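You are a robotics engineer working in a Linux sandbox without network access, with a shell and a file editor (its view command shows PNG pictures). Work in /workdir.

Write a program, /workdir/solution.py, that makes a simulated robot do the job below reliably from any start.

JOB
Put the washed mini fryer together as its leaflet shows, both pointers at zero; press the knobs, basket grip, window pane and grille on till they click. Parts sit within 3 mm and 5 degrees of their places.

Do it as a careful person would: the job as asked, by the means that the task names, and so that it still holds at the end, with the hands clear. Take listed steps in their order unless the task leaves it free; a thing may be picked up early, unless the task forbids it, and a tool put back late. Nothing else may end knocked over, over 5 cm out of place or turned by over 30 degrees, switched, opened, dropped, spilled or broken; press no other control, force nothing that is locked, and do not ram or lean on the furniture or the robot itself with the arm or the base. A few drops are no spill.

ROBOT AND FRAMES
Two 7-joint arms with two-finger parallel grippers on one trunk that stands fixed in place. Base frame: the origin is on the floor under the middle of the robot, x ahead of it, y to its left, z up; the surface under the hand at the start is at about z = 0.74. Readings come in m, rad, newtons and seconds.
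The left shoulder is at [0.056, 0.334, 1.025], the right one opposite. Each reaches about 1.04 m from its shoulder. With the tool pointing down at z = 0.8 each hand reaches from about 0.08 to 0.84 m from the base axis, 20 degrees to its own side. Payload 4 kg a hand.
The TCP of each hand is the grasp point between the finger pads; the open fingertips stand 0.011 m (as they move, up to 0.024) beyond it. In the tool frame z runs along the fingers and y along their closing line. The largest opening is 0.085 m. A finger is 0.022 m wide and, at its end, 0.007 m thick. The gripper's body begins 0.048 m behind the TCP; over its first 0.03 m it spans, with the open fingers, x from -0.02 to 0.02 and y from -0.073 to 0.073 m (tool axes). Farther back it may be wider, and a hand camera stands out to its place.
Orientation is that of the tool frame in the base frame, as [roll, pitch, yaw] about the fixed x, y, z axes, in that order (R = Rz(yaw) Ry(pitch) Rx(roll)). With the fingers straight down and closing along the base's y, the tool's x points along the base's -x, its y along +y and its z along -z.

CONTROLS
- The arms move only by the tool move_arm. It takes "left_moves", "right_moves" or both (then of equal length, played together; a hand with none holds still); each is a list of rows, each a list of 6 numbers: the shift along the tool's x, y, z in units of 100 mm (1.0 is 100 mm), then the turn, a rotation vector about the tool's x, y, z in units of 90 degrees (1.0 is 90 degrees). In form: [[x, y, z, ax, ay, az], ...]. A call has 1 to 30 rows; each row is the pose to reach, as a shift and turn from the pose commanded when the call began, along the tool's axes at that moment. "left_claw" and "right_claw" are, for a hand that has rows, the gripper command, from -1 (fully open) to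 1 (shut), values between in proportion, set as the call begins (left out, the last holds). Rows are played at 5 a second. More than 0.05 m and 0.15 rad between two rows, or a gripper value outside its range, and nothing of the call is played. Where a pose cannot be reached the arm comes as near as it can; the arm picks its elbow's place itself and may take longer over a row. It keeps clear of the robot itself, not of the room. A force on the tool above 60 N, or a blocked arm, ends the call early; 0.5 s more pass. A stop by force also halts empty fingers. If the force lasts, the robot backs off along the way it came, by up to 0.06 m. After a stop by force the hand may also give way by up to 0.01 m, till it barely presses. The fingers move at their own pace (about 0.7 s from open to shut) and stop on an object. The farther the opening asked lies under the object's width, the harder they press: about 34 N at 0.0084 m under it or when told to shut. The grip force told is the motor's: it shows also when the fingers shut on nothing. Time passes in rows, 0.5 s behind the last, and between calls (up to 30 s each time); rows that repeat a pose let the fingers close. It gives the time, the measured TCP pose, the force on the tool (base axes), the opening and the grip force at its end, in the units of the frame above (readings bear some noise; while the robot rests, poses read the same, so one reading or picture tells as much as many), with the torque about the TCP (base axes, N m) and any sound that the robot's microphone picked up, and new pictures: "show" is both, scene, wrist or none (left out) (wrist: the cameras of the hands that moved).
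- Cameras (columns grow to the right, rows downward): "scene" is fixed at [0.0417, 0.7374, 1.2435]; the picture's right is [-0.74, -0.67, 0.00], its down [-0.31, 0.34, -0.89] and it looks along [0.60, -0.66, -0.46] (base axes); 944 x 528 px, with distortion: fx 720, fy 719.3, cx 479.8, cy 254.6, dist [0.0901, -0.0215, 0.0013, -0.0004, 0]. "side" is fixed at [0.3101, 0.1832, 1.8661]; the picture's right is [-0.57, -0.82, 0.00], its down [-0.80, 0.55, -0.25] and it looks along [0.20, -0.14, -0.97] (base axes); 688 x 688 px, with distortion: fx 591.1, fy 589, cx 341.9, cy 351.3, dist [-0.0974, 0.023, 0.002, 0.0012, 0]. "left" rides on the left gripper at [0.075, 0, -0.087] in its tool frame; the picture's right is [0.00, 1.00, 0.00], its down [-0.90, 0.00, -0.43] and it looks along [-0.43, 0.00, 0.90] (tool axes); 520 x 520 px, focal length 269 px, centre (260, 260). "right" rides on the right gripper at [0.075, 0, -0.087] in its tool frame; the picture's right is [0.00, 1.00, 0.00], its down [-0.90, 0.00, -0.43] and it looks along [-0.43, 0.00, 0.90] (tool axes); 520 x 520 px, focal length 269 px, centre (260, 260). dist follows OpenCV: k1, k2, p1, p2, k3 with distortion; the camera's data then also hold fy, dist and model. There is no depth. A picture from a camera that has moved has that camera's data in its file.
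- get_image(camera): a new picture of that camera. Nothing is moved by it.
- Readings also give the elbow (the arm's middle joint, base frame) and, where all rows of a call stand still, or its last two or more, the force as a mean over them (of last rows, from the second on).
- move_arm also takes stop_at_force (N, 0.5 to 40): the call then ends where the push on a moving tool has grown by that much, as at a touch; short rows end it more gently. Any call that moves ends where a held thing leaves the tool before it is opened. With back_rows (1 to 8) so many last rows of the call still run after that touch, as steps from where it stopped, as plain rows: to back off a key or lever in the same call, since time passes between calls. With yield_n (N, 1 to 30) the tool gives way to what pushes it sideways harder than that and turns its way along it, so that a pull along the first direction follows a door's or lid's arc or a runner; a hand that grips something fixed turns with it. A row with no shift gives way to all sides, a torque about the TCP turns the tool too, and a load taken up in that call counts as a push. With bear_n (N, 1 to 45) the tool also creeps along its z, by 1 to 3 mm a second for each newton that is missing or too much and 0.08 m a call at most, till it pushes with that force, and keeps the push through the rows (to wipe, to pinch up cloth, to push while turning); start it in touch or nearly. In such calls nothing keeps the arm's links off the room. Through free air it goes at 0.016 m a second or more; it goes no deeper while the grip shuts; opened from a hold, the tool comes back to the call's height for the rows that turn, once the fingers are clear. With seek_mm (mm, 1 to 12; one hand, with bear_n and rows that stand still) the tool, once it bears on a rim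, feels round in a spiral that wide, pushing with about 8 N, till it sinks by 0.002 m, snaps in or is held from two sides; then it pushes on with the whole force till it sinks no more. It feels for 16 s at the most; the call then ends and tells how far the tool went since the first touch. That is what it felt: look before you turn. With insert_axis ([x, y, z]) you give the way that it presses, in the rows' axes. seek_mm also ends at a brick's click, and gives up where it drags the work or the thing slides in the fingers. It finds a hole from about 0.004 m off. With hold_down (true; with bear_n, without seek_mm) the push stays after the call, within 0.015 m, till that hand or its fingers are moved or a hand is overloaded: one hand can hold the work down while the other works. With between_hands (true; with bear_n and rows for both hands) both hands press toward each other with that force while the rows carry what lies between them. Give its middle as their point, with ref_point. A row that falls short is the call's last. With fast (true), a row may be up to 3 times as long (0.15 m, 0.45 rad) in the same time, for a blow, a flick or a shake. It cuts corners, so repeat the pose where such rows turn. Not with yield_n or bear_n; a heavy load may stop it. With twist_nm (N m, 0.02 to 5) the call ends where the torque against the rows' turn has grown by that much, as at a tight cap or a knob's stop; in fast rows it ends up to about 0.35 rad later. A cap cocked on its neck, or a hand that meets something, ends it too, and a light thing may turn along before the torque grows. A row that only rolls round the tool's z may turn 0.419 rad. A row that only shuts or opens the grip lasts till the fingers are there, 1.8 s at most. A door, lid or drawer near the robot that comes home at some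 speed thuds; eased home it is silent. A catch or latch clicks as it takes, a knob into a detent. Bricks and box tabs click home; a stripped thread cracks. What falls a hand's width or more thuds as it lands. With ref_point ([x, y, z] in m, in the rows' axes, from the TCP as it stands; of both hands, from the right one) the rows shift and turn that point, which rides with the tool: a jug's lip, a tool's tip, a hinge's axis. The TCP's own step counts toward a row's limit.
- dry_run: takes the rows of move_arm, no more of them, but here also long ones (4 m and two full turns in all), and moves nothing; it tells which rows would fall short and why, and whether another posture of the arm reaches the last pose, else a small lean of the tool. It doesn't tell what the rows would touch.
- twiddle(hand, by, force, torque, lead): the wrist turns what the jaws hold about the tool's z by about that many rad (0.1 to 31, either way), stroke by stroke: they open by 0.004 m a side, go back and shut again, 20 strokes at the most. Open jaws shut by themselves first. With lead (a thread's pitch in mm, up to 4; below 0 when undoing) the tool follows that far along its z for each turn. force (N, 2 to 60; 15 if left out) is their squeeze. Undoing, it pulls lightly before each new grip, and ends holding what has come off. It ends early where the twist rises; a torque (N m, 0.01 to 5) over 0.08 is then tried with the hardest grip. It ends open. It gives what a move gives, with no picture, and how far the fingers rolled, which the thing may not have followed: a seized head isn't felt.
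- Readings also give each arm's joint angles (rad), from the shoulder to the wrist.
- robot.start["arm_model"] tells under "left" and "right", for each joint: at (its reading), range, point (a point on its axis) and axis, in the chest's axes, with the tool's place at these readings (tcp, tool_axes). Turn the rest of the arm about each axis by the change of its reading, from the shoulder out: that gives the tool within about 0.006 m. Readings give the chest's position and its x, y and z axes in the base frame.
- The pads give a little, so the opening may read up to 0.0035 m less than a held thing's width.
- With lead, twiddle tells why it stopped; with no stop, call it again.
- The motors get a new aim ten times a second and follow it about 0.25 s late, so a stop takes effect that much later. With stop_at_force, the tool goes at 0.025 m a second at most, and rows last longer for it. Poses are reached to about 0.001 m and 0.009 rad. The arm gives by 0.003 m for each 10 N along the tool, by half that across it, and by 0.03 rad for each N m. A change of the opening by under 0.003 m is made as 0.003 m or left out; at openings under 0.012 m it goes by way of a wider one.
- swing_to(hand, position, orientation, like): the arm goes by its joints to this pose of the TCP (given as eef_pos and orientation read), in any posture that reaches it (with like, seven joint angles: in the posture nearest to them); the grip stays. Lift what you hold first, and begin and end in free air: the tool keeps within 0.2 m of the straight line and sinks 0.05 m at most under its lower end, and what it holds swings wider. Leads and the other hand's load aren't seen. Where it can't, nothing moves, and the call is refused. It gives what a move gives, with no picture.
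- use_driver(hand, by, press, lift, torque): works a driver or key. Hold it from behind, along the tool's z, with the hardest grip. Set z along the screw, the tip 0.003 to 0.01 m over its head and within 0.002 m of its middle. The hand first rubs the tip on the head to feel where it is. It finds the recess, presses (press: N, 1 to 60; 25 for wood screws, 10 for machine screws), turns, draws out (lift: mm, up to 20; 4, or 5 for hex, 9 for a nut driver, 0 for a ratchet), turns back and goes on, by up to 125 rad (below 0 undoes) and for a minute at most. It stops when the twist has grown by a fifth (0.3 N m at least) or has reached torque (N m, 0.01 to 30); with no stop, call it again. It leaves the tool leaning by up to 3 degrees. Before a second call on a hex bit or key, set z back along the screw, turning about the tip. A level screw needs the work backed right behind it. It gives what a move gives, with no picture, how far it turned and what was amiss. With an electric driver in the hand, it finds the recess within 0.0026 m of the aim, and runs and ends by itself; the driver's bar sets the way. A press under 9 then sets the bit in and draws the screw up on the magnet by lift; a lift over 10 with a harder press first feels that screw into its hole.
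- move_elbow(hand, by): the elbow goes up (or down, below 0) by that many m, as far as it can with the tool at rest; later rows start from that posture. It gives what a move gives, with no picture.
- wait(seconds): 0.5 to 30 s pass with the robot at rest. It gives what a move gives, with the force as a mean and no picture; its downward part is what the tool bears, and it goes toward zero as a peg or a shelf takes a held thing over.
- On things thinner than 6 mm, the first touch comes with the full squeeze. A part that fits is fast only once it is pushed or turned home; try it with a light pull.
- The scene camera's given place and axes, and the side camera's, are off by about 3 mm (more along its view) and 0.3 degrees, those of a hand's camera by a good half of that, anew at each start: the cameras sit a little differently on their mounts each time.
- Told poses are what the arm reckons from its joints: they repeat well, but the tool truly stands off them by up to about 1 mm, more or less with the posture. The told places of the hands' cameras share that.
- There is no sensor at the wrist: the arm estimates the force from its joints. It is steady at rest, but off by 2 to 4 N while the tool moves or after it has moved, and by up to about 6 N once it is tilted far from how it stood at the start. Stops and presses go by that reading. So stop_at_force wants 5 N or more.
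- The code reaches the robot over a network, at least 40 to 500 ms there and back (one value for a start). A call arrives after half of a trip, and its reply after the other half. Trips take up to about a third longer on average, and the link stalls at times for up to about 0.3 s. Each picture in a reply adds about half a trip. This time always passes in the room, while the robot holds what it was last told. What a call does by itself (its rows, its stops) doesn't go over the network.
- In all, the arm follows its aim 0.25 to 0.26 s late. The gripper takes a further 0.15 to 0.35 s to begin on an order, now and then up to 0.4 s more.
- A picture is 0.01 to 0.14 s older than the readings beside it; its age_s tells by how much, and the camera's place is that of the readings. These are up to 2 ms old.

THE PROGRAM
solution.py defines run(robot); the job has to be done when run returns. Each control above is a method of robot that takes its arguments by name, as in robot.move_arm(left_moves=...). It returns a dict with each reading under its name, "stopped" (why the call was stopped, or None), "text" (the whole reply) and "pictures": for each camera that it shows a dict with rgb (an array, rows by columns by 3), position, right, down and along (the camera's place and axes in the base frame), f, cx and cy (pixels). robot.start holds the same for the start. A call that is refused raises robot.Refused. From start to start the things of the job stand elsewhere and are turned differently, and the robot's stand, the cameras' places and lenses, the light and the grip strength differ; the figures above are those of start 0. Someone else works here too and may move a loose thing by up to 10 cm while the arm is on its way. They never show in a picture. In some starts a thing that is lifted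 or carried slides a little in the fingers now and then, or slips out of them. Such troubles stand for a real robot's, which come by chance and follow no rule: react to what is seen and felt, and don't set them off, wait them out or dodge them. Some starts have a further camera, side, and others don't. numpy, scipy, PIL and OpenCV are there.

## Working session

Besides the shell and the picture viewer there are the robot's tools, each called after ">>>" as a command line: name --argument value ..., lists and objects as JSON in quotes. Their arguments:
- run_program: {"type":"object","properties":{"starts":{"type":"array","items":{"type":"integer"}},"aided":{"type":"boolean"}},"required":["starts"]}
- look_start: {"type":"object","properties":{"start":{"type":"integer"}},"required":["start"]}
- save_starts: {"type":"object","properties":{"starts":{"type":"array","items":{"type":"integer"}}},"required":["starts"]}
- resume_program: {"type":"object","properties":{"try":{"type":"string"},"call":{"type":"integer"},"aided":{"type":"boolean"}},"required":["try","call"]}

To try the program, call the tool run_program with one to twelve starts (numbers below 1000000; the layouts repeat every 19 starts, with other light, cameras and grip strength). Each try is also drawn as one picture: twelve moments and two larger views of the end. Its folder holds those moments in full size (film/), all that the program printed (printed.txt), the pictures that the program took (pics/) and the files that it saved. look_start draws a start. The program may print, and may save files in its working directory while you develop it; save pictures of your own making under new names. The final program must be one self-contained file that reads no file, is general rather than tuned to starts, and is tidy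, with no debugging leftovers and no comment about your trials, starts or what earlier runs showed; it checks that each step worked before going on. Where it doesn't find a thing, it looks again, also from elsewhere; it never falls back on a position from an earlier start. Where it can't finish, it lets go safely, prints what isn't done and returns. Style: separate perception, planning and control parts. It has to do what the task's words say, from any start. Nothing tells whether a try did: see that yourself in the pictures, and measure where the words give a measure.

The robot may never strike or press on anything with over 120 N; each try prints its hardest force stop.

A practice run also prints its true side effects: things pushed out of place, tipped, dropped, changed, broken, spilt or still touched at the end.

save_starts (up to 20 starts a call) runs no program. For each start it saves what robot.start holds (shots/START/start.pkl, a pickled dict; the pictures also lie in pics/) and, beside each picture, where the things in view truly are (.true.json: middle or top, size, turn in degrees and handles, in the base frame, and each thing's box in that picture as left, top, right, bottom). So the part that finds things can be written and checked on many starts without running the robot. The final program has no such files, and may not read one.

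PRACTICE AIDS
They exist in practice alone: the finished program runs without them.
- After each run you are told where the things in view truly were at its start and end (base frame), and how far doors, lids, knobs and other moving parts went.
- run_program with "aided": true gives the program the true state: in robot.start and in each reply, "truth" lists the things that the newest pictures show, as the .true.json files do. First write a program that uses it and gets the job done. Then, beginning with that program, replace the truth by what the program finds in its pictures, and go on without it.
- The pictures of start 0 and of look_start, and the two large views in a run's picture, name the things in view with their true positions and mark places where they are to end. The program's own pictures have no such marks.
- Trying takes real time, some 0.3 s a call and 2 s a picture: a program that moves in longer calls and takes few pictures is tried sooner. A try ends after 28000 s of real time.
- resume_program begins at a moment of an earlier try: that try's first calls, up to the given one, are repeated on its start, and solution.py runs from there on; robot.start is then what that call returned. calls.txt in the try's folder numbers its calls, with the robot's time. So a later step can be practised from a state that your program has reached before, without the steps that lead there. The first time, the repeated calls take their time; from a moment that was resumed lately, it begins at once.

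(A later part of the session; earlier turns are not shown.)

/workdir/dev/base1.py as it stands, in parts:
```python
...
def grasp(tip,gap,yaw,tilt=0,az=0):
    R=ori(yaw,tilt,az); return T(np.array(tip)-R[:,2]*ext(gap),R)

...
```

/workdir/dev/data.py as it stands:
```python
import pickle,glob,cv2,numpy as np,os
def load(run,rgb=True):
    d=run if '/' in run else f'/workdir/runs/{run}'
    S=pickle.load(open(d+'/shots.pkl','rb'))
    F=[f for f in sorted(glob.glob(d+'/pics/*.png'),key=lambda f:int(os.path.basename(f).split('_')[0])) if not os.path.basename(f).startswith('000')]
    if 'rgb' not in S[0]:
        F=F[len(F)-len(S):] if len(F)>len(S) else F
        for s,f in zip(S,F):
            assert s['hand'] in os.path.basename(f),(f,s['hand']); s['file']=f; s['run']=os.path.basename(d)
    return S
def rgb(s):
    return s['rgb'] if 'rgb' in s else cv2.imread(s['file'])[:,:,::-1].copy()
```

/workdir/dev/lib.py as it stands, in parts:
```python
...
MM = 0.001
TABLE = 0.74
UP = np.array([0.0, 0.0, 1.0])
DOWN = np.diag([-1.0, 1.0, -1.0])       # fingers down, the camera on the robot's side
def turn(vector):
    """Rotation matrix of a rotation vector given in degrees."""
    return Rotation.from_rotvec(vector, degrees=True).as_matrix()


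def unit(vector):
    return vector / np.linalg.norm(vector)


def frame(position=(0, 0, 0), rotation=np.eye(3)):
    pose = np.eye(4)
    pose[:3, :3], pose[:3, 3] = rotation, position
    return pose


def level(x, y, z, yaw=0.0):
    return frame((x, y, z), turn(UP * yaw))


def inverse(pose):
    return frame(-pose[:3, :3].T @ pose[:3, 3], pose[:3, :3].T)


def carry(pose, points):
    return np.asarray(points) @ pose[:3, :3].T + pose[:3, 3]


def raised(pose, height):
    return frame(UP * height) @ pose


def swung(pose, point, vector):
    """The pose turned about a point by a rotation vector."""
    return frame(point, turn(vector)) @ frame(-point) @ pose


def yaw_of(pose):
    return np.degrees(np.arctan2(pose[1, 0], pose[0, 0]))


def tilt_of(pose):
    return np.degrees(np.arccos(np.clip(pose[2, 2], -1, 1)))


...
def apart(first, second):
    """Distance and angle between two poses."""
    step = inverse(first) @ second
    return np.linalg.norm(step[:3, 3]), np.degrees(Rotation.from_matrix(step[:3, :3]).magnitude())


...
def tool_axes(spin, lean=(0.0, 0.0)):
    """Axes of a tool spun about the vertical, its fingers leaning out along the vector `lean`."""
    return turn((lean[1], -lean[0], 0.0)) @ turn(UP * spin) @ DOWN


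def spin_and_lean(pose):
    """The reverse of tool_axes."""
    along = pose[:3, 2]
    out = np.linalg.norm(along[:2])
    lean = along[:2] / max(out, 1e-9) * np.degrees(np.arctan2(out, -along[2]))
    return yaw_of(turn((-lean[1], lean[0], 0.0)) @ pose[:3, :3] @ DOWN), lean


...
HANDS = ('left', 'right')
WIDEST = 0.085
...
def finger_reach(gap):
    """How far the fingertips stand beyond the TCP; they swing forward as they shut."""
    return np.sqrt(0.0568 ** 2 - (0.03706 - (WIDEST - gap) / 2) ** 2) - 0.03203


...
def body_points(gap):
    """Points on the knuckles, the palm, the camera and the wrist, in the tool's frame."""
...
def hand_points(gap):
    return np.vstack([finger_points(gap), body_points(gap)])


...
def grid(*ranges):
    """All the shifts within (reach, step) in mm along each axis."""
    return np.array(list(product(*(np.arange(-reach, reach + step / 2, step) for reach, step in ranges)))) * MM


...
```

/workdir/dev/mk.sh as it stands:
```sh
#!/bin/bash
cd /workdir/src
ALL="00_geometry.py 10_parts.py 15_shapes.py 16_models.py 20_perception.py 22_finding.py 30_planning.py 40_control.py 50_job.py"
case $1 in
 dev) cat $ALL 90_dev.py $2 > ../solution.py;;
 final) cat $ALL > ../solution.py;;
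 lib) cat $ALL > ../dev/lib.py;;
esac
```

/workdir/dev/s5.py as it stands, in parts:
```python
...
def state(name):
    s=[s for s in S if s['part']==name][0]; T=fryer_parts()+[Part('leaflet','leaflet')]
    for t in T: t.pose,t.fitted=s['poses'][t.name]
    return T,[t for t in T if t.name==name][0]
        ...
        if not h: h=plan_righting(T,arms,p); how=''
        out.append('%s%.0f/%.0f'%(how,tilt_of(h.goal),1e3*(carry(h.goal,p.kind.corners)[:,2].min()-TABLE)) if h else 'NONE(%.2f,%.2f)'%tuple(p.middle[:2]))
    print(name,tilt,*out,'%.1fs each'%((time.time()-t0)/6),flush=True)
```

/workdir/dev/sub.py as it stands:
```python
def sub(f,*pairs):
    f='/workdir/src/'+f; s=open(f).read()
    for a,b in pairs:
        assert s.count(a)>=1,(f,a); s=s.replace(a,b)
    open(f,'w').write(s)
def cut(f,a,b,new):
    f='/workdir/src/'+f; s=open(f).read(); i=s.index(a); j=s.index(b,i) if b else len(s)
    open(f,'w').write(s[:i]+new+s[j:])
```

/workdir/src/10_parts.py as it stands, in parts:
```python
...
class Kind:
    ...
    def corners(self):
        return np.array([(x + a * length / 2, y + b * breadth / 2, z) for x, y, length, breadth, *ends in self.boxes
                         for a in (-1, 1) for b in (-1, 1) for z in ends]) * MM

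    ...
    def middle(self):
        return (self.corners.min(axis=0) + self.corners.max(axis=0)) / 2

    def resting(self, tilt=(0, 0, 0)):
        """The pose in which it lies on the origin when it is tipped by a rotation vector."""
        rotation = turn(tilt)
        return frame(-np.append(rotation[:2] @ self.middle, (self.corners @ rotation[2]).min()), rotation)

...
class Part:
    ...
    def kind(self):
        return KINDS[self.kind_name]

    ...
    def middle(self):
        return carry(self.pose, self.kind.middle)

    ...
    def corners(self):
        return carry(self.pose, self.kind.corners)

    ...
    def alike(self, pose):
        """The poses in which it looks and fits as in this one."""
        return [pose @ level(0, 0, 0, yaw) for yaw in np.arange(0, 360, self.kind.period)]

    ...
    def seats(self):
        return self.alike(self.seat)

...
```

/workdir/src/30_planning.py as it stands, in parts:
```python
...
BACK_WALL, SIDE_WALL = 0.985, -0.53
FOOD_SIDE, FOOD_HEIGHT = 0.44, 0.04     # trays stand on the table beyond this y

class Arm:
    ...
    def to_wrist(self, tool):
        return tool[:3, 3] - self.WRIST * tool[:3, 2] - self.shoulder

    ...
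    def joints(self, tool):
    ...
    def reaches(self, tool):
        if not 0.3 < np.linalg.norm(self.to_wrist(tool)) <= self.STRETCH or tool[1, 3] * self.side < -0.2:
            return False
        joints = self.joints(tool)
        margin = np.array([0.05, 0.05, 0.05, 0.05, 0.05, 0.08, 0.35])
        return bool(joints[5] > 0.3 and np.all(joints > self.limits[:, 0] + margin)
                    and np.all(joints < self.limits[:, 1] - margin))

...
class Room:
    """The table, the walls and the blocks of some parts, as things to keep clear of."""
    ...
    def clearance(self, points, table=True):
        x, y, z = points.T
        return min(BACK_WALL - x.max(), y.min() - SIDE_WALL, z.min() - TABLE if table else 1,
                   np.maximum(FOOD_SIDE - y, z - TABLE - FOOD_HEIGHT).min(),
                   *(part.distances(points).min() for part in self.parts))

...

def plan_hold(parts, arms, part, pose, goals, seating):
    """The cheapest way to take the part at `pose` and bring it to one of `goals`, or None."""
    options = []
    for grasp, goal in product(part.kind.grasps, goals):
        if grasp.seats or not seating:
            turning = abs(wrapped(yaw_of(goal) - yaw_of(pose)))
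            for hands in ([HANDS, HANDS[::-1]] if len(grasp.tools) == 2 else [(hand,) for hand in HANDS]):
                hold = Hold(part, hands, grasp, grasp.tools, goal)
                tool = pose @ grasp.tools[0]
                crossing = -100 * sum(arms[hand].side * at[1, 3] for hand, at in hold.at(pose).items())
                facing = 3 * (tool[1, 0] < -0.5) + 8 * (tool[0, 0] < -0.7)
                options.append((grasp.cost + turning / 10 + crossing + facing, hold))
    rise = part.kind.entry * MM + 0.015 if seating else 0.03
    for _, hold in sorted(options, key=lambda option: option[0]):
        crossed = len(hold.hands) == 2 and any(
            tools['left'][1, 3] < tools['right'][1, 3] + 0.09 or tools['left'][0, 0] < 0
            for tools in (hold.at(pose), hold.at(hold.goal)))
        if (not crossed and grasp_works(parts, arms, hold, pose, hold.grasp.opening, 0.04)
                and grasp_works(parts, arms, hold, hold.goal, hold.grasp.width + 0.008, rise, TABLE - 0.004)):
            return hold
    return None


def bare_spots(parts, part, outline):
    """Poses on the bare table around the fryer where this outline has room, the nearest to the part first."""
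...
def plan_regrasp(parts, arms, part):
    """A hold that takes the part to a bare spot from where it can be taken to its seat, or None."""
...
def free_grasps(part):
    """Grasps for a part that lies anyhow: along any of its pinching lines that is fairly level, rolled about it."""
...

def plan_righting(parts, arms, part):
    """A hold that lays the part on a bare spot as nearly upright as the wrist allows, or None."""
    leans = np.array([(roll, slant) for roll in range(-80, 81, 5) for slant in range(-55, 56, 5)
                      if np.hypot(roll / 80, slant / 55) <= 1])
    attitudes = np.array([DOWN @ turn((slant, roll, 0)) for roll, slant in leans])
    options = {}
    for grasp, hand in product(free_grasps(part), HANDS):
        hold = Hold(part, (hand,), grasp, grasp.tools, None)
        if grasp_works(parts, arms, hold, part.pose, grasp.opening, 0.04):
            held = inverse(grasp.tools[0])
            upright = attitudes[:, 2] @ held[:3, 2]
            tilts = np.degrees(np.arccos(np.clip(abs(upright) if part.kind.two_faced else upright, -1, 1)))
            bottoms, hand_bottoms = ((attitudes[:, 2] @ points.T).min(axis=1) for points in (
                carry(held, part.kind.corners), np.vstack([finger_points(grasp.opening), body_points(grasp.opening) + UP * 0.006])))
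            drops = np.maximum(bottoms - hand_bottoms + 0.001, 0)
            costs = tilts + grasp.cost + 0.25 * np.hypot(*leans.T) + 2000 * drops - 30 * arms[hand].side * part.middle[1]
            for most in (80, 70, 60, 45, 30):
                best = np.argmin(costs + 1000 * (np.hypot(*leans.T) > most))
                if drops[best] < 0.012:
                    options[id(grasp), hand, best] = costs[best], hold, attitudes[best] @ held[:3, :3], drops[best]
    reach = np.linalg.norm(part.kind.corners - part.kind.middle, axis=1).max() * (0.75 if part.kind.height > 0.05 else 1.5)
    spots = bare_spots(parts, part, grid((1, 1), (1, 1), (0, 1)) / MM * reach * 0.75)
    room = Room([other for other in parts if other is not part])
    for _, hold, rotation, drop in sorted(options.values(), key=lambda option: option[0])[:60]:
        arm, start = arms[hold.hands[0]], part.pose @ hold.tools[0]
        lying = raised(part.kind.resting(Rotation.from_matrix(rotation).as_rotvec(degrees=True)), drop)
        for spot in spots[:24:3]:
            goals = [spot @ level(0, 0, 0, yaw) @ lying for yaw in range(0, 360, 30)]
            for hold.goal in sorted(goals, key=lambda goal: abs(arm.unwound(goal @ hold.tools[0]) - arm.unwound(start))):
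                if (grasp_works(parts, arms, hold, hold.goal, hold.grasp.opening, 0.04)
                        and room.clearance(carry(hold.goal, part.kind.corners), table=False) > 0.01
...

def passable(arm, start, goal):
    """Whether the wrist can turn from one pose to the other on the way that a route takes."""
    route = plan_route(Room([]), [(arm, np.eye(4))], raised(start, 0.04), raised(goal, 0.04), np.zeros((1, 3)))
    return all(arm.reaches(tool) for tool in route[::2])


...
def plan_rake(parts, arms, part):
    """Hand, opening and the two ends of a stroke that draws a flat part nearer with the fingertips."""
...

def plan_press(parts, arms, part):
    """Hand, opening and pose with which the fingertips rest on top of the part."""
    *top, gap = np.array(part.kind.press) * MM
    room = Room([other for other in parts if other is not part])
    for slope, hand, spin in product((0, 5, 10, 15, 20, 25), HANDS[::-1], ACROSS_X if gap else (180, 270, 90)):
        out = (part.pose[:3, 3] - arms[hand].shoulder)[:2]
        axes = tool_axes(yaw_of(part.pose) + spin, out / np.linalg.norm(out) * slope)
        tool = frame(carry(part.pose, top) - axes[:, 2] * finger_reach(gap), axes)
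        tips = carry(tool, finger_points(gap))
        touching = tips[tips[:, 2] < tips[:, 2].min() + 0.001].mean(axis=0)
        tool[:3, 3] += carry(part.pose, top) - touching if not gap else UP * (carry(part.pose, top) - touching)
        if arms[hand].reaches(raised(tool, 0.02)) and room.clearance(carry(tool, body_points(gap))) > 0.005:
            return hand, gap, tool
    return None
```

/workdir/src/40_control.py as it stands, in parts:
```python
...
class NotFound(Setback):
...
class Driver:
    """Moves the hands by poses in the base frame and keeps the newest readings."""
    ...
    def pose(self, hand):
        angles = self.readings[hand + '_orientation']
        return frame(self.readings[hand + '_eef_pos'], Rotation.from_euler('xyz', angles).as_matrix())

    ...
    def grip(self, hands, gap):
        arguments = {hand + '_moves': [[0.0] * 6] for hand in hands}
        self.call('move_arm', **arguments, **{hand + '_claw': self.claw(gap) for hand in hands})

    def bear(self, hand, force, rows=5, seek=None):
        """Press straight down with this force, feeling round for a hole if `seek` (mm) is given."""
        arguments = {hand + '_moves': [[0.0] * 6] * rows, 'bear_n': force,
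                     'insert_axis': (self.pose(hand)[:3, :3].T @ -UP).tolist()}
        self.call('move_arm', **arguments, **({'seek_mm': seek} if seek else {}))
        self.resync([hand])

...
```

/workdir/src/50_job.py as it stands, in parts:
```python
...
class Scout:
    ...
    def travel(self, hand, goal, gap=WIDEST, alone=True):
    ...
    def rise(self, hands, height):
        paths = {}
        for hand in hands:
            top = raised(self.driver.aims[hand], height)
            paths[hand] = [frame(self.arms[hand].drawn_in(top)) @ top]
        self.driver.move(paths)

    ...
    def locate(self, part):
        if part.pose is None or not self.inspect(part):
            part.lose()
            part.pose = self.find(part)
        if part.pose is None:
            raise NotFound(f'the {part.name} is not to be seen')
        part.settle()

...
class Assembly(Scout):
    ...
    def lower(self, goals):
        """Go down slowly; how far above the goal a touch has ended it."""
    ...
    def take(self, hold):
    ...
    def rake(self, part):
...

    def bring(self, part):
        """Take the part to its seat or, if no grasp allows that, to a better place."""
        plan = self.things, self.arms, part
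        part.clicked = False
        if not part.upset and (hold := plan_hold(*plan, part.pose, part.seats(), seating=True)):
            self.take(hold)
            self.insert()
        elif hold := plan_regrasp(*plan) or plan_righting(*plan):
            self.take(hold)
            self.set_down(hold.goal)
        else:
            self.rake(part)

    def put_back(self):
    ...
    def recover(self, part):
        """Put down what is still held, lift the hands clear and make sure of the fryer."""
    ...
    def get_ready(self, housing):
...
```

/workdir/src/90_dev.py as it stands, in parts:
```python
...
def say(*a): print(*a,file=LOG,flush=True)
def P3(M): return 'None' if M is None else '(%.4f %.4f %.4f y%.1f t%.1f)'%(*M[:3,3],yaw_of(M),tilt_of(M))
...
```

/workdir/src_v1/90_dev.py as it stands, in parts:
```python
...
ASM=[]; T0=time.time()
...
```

```bash
cd /workdir/dev; cat > s6.py <<'E'
import sys; sys.argv=['','016_start44','2','zzz']
exec(open('s5.py').read())
arm=arms['right']; print(arm.limits.T, arm.joints(arm.home).round(2))
for x,y in ((.45,-.25),(.6,-.28),(.72,-.28)):
    print('spot',x,y,' (heading of the fingers: q5/q6/q7, camera up)')
    for lean in (40,55,70):
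        row=''
        for head in range(0,360,30):
            tool=frame((x,y,0.835 if lean>50 else 0.76),turn(UP*(head+180))@DOWN@turn((0,lean,0)))
            q=arm.joints(tool); d=np.linalg.norm(arm.to_wrist(tool))
            row+=' %3d:%s'%(head,'%4.1f/%3.1f/%4.1f'%tuple(q[4:]) if .3<d<.722 else '      -      ')
        print(lean,row)
E
python3 s6.py
```

```text
[[-3.05433 -2.19911 -3.05433  0.03491 -3.05433 -2.04204 -3.05433]
 [ 3.05433  2.19911  3.05433  2.53073  3.05433  2.04204  3.05433]] [-0.04  0.17 -0.    1.69  0.    1.28  0.04]
spot 0.45 -0.25  (heading of the fingers: q5/q6/q7, camera up)
40    0:      -        30:      -        60:-1.8/0.7/-3.1  90:-1.0/0.8/ 2.8 120:-0.6/1.1/ 2.7 150:-0.3/1.3/ 2.8 180:-0.1/1.5/ 3.0 210: 0.1/1.5/-3.0 240: 0.4/1.3/-2.8 270: 0.6/1.0/-2.7 300: 1.1/0.8/-2.8 330:      -      
55    0:      -        30:      -        60:      -        90:-1.0/1.1/ 2.8 120:-0.6/1.5/ 2.7 150:-0.4/1.8/ 2.8 180:-0.1/1.9/ 3.0 210: 0.2/1.9/-3.0 240: 0.4/1.7/-2.8 270: 0.7/1.4/-2.7 300: 1.1/1.1/-2.8 330:      -      
70    0:      -        30:      -        60:-1.6/1.2/-3.0  90:-1.0/1.4/ 2.9 120:-0.7/1.7/ 2.7 150:-0.5/2.0/ 2.8 180:-0.2/2.3/ 3.0 210: 0.2/2.2/-2.9 240: 0.5/2.0/-2.8 270: 0.7/1.6/-2.8 300: 1.1/1.3/-3.0 330:      -      
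spot 0.6 -0.28  (heading of the fingers: q5/q6/q7, camera up)
40    0: 3.0/0.6/-3.1  30:-2.3/0.6/ 2.9  60:-1.3/0.7/ 2.5  90:-0.8/1.1/ 2.4 120:-0.5/1.5/ 2.5 150:-0.3/1.9/ 2.7 180:      -       210:      -       240: 0.4/1.6/-2.5 270: 0.7/1.2/-2.4 300: 1.1/0.8/-2.4 330: 1.9/0.6/-2.7
55    0:      -        30:-2.3/0.9/ 3.0  60:-1.4/1.0/ 2.6  90:-0.9/1.3/ 2.4 120:-0.7/1.9/ 2.4 150:      -       180:      -       210:      -       240:      -       270: 0.8/1.5/-2.4 300: 1.2/1.1/-2.5 330: 2.0/0.9/-2.9
70    0:      -        30:-2.3/1.3/-3.0  60:-1.5/1.2/ 2.8  90:-1.0/1.6/ 2.5 120:      -       150:      -       180:      -       210:      -       240:      -       270: 0.9/1.7/-2.4 300: 1.3/1.3/-2.7 330: 2.0/1.2/-3.1
spot 0.72 -0.28  (heading of the fingers: q5/q6/q7, camera up)
40    0: 2.9/0.3/-2.9  30:-1.8/0.4/ 2.3  60:-1.0/0.8/ 2.0  90:-0.7/1.3/ 2.1 120:      -       150:      -       180:      -       210:      -       240:      -       270: 0.6/1.5/-2.1 300: 0.9/0.9/-2.0 330: 1.5/0.5/-2.2
55    0: 3.0/0.6/-3.1  30:-2.1/0.7/ 2.7  60:-1.3/1.0/ 2.3  90:-0.9/1.6/ 2.1 120:      -       150:      -       180:      -       210:      -       240:      -       270:      -       300: 1.1/1.1/-2.2 330: 1.8/0.7/-2.5
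70    0: 3.0/1.1/-3.1  30:-2.3/1.1/ 3.0  60:-1.5/1.2/ 2.5  90:-1.1/1.7/ 2.1 120:      -       150:      -       180:      -       210:      -       240:      -       270:      -       300: 1.3/1.3/-2.4 330: 2.0/1.1/-2.8
```

```bash
cd /workdir/dev; cat > ed5.py <<'E'
from sub import *
sub('30_planning.py',
("margin = np.array([0.05, 0.05, 0.05, 0.05, 0.05, 0.08, 0.35])","margin = np.array([0.05, 0.05, 0.05, 0.05, 0.9, 0.08, 0.35])"),
("def plan_hold(parts, arms, part, pose, goals, seating):","def plan_hold(parts, arms, part, pose, goals, seating, grasps=None):"),
("product(part.kind.grasps, goals)","product(grasps or part.kind.grasps, goals)"),
("def plan_righting(parts, arms, part):","def plan_turn(parts, arms, part):"),
("""    reach = np.linalg.norm(part.kind.corners - part.kind.middle, axis=1).max() * (0.75 if part.kind.height > 0.05 else 1.5)
    spots = bare_spots(parts, part, grid((1, 1), (1, 1), (0, 1)) / MM * reach * 0.75)
""","""    spots = bare_spots(parts, part, grid((60, 60), (60, 60), (0, 1)))
"""),
("def passable(",'''def plan_righting(parts, arms, part):
    """A hold that turns the part toward upright or first takes it to where there is room for that, or None."""
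    def gains(hold):
        return hold and (part.kind.height > 0.015 or part.kind.two_faced or tilt_of(hold.goal) < TOPPLES)

    hold = plan_turn(parts, arms, part)
    if gains(hold) or hold is None:
        return hold
    grasps = [grasp for grasp in free_grasps(part) if grasp.cost < 7]
    lying = level(0, 0, 0, -yaw_of(part.pose)) @ frame(-np.append(part.middle[:2], part.corners[:, 2].min())) @ part.pose
    for spot, yaw in product(bare_spots(parts, part, grid((60, 60), (60, 60), (0, 1)))[::4], range(0, 180, 30)):
        staged = replace(part, pose=spot @ level(0, 0, 0, yaw) @ lying)
        if gains(plan_turn([other for other in parts if other is not part], arms, staged)):
            if move := plan_hold(parts, arms, part, part.pose, part.alike(staged.pose), False, grasps):
                return move
    return hold


def passable('''),
("FOOD_SIDE, FOOD_HEIGHT","TOPPLES = 72                            # let go at a smaller tilt than this, a flat part falls onto its underside\nFOOD_SIDE, FOOD_HEIGHT"))
E
python3 ed5.py; bash mk.sh lib; sed -i "s|out.append('%s%.0f/%.0f'%(how,tilt_of(h.goal),|out.append('%s%.0f@%.2f,%.2f,%.0f/%.0f'%(how,tilt_of(h.goal),*h.goal[:2,3],yaw_of(h.goal),|" s5.py; for k in pane grille grip knob; do python3 s5.py 016_start44 2 $k; done
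```

```text
window pane (180, 0, 0) 180@0.50,-0.26,-150/0 180@0.50,-0.34,-180/0 180@0.54,-0.30,-150/0 180@0.54,-0.38,-180/0 180@0.54,-0.26,-150/0 180@0.54,-0.34,0/0 2.4s each
window pane (0, 90, 0) 35@0.54,-0.34,-60/0 35@0.50,-0.34,-60/0 35@0.50,-0.34,-60/0 35@0.54,-0.34,-60/0 35@0.50,-0.30,-60/0 35@0.50,-0.34,-60/0 1.8s each
grille (180, 0, 0) 180@0.50,-0.26,-150/0 180@0.50,-0.34,-180/0 69@0.54,-0.30,-139/0 180@0.54,-0.30,-150/0 180@0.54,-0.38,-180/0 180@0.54,-0.26,-150/0 2.8s each
basket grip (180, 0, 0) 60@0.50,0.15,-120/0 60@0.50,0.19,90/0 80@0.54,0.17,-120/0 70@0.58,0.23,-90/0 60@0.54,0.25,-120/0 60@0.58,0.15,90/0 1.0s each
basket grip (90, 0, 0) 35@0.54,0.26,-22/1 40@0.54,0.25,-176/0 40@0.54,0.15,4/0 35@0.50,0.26,-142/1 35@0.54,0.18,38/1 35@0.54,0.18,-22/1 1.1s each
timer knob (180, 0, 0) 85@0.49,0.14,-58/0 85@0.51,0.14,73/0 85@0.49,0.14,125/0 85@0.55,0.14,132/0 85@0.55,0.14,121/0 85@0.55,0.14,-33/0 4.1s each
timer knob (95, 0, 0) 15@0.54,0.14,120/0 16@0.54,0.14,-61/0 30@0.46,0.14,-60/0 50@0.55,0.14,-50/0 31@0.50,0.14,-34/0 20@0.66,0.18,134/0 2.5s each
```

```bash
cd /workdir/dev; cat > ed6.py <<'E'
from sub import *
sub('30_planning.py',("def plan_press(",'''def plan_drag(parts, arms, part):
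    """Hand, pose and pull with which the shut fingertips, pressed on a part, draw it to where it is easier to take."""
    room = Room([other for other in parts if other is not part])
    tall = Room([other for other in room.parts if other.corners[:, 2].max() > TABLE + 0.03])
    outline = carry(part.pose, part.kind.underside) * (1, 1, 0) + UP * (part.corners[:, 2].min() + 0.003)
    least = min(room.clearance(outline, table=False), 0.005) - 0.001

    def ease(pull):
        place = (part.middle + pull)[:2]
        remote = np.linalg.norm(place - np.clip(place, (0.4, -0.38), (0.7, 0.32)))
        return min(tall.clearance(outline + pull + UP * 0.03, table=False), 0.08) - 0.7 * remote

    pulls = [turn(UP * heading)[:, 0] * stroke for heading, stroke in product(range(0, 360, 20), (0.1, 0.05))]
    pulls = [pull for pull in pulls if ease(pull) > ease(0 * pull) + 0.01
             and all(room.clearance(outline + pull * share, table=False) > least for share in (0.1, 0.25, 0.5, 0.75, 1))]
    leans = [np.zeros(2)] + [turn(UP * way)[:2, 0] * slope for slope in range(10, 56, 10) for way in range(0, 360, 30)]
    points = hand_points(0)
    for pull in sorted(pulls, key=ease, reverse=True):
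        along = part.pose[:3, 1 if part.kind.period == 180 else 0] * (1, 1, 0)
        tip = part.middle + along * (along @ unit(pull)) * 0.3 * np.ptp(part.corners @ along)
        for lean, hand, spin in product(leans, sorted(HANDS, key=lambda hand: -arms[hand].side * tip[1]), (180, 135, 225, 90, 270)):
            axes = tool_axes(spin, lean)
            tool = frame(tip - axes[:, 2] * finger_reach(0), axes)
            tool = raised(tool, part.corners[:, 2].min() + 0.002 - carry(tool, points)[:, 2].min())
            if (lean @ pull[:2] <= 0 and arms[hand].reaches(raised(tool, 0.04)) and arms[hand].reaches(tool)
                    and arms[hand].reaches(frame(pull) @ tool) and carry(tool, body_points(0))[:, 2].min() > TABLE + 0.01
                    and all(room.clearance(carry(tool, points) + pull * share, table=False) > 0.004 for share in (0, 0.5, 1))):
                return hand, tool, pull
    return None


def plan_press('''))
sub('40_control.py',('''    def bear(self, hand, force, rows=5, seek=None):
        """Press straight down with this force, feeling round for a hole if `seek` (mm) is given."""
        arguments = {hand + '_moves': [[0.0] * 6] * rows, 'bear_n': force,
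                     'insert_axis': (self.pose(hand)[:3, :3].T @ -UP).tolist()}
''','''    def bear(self, hand, force, seek=None, pull=np.zeros(3)):
        """Press straight down, feeling round for a hole if `seek` (mm) is given or moving sideways by `pull`."""
        start = self.aims[hand]
        shares = np.linspace(0, 1, 5 + int(np.linalg.norm(pull) / 0.008))
        arguments = {hand + '_moves': [self.row(start, frame(pull * share) @ start) for share in shares], 'bear_n': force,
                     'insert_axis': (start[:3, :3].T @ -UP).tolist()}
'''))
sub('50_job.py',("    def bring(self",'''    def drag(self, part):
        plan = plan_drag(self.things, self.arms, part)
        if plan is None:
            raise NotFound(f'there is no way to the {part.name}')
        hand, tool, pull = plan
        self.travel(hand, raised(tool, np.ptp(part.corners[:, 2]) + 0.02), 0)
        self.lower({hand: tool})
        self.driver.bear(hand, 6, pull=pull)
        self.rise([hand], 0.04)
        part.pose = frame(pull) @ part.pose

    def bring(self'''),
("        else:\n            self.rake(part)","        elif part.upset or not plan_rake(*plan):\n            self.drag(part)\n        else:\n            self.rake(part)"))
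E
python3 ed6.py; cat > h_drop.py <<'E'
import os
SEED=int(os.getcwd().split('start')[-1]); RNG=np.random.default_rng(SEED+1000)
W={'oil pan':.35,'heating unit':.25,'temperature knob':.5,'timer knob':.4,'basket':.35,'basket grip':.55,'cover':.3,'window pane':.55,'grease filter pad':.4,'charcoal filter pad':.3,'grille':.55}
DROP={k for k,w in W.items() if RNG.random()<w}; say('NOTE drops',sorted(DROP))
_move=Driver.move
def move(s,paths,step=0.04,gap=None,touch=None):
    f=sys._getframe(1); A=ASM[0]
    if f.f_code.co_name=='convey' and f.f_back.f_code.co_name=='insert' and A.hold.part.name in DROP:
        h=A.hold; DROP.discard(h.part.name); lead=paths[h.hands[0]]
        L=np.cumsum([0]+[apart(a,b)[0] for a,b in zip(lead,lead[1:])]); fr=RNG.uniform(.25,.85); k=int(np.clip(np.searchsorted(L,fr*L[-1]),1,len(lead)-3))
        first={n:p[:k] for n,p in paths.items()}; rest={n:p[k:k+2] for n,p in paths.items()}; ang=0
        if len(h.hands)==1 and h.part.kind.height<0.03 and RNG.random()<.7:
            n=h.hands[0]; room=Room([t for t in A.things if t is not h.part]); pts=np.vstack([hand_points(h.grasp.opening),carry(inverse(h.tools[0]),h.part.kind.corners)])
            for _ in range(60):
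                ang=RNG.uniform(35,60); v=turn(UP*RNG.uniform(0,360))[0]*ang; up=RNG.uniform(0,.04); P=[raised(swung(p,p[:3,3],v),up) for p in (first[n][-1],*rest[n])]
                if all(A.arms[n].reaches(p) and room.clearance(carry(p,pts))>0.012 for p in P): first[n]=first[n]+[raised(first[n][-1],up),P[0]]; rest[n]=P[1:]; break
                ang=0
        _move(s,first,step); n=h.hands[RNG.integers(len(h.hands))]; say('NOTE DROP',h.part.name,'frac %.2f tilt %.0f'%(fr,ang),P3(s.pose(n)@inverse(h.tools[h.hands.index(n)])))
        if len(h.hands)==1: _move(s,rest,0.02,gap=min(h.grasp.width+0.03,WIDEST)); s.move({n:[raised(s.aims[n],0.04 if h.part.kind.height>.03 else 0.01)]})
        else: s.grip([n],0.04); s.move({n:[raised(s.aims[n],0.01)]})
        s.grip([n],0); return False
    return _move(s,paths,step,gap,touch)
Driver.move=move
def dragtest(A):
    A.get_ready(A.parts[0]); N={p.name:p for p in A.parts}
    for name in ('grille','window pane','charcoal filter pad','basket grip','timer knob'):
        p=N[name]; CTX.append(name); say('=====',name)
        try:
            A.locate(p); before=p.pose; pl=plan_drag(A.things,A.arms,p); say('NOTE plan',pl and (pl[0],spin_and_lean(pl[1]),pl[2])); A.drag(p); A.locate(p); say('NOTE dragged',P3(before),P3(p.pose))
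        except Setback as e: A.recover(p)
if SEED==57: HOOKS.append(dragtest)
E
bash mk.sh dev ../dev/h_drop.py; bash mk.sh lib; cat > s7.py <<'E'
import sys; sys.argv=['','016_start44','2','zzz']
exec(open('s5.py').read())
for name in ('window pane','grille','grease filter pad','basket grip','timer knob'):
    out=[]; t0=time.time()
    for k in range(10):
        T,p=state(name); side=np.sign(p.pose[1,3]+0.05); room=Room([t for t in T if t is not p])
        for _ in range(9999):
            p.pose=level(rng.uniform(.45,.8),-0.05+side*rng.uniform(.08,.2),TABLE,rng.uniform(0,360))@p.kind.resting((180*(k%2)*(not p.kind.two_faced),0,0))
            if 0.002<room.clearance(carry(p.pose,p.kind.underside)*(1,1,0)+UP*(TABLE+.004),table=False)<0.04: break
        how='H' if not p.upset and plan_hold(T,arms,p,p.pose,p.seats(),True) else 'G' if plan_regrasp(T,arms,p) else 'R' if plan_righting(T,arms,p) else 'D' if plan_drag(T,arms,p) else 'NONE(%.2f,%.2f,%.0f)'%(*p.middle[:2],yaw_of(p.pose))
        out.append(how)
    print(name,*out,'%.1fs each'%((time.time()-t0)/10),flush=True)
E
python3 s7.py
```

```text
window pane H R H R NONE(0.74,-0.19,-111) D H NONE(0.72,-0.18,71) H R 1.0s each
grille H R H D H D R R D R 2.2s each
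grease filter pad D H R R R D G G G H 4.7s each
basket grip D R H R D R H R H R 1.1s each
timer knob H R H R G R H R H R 1.7s each
```

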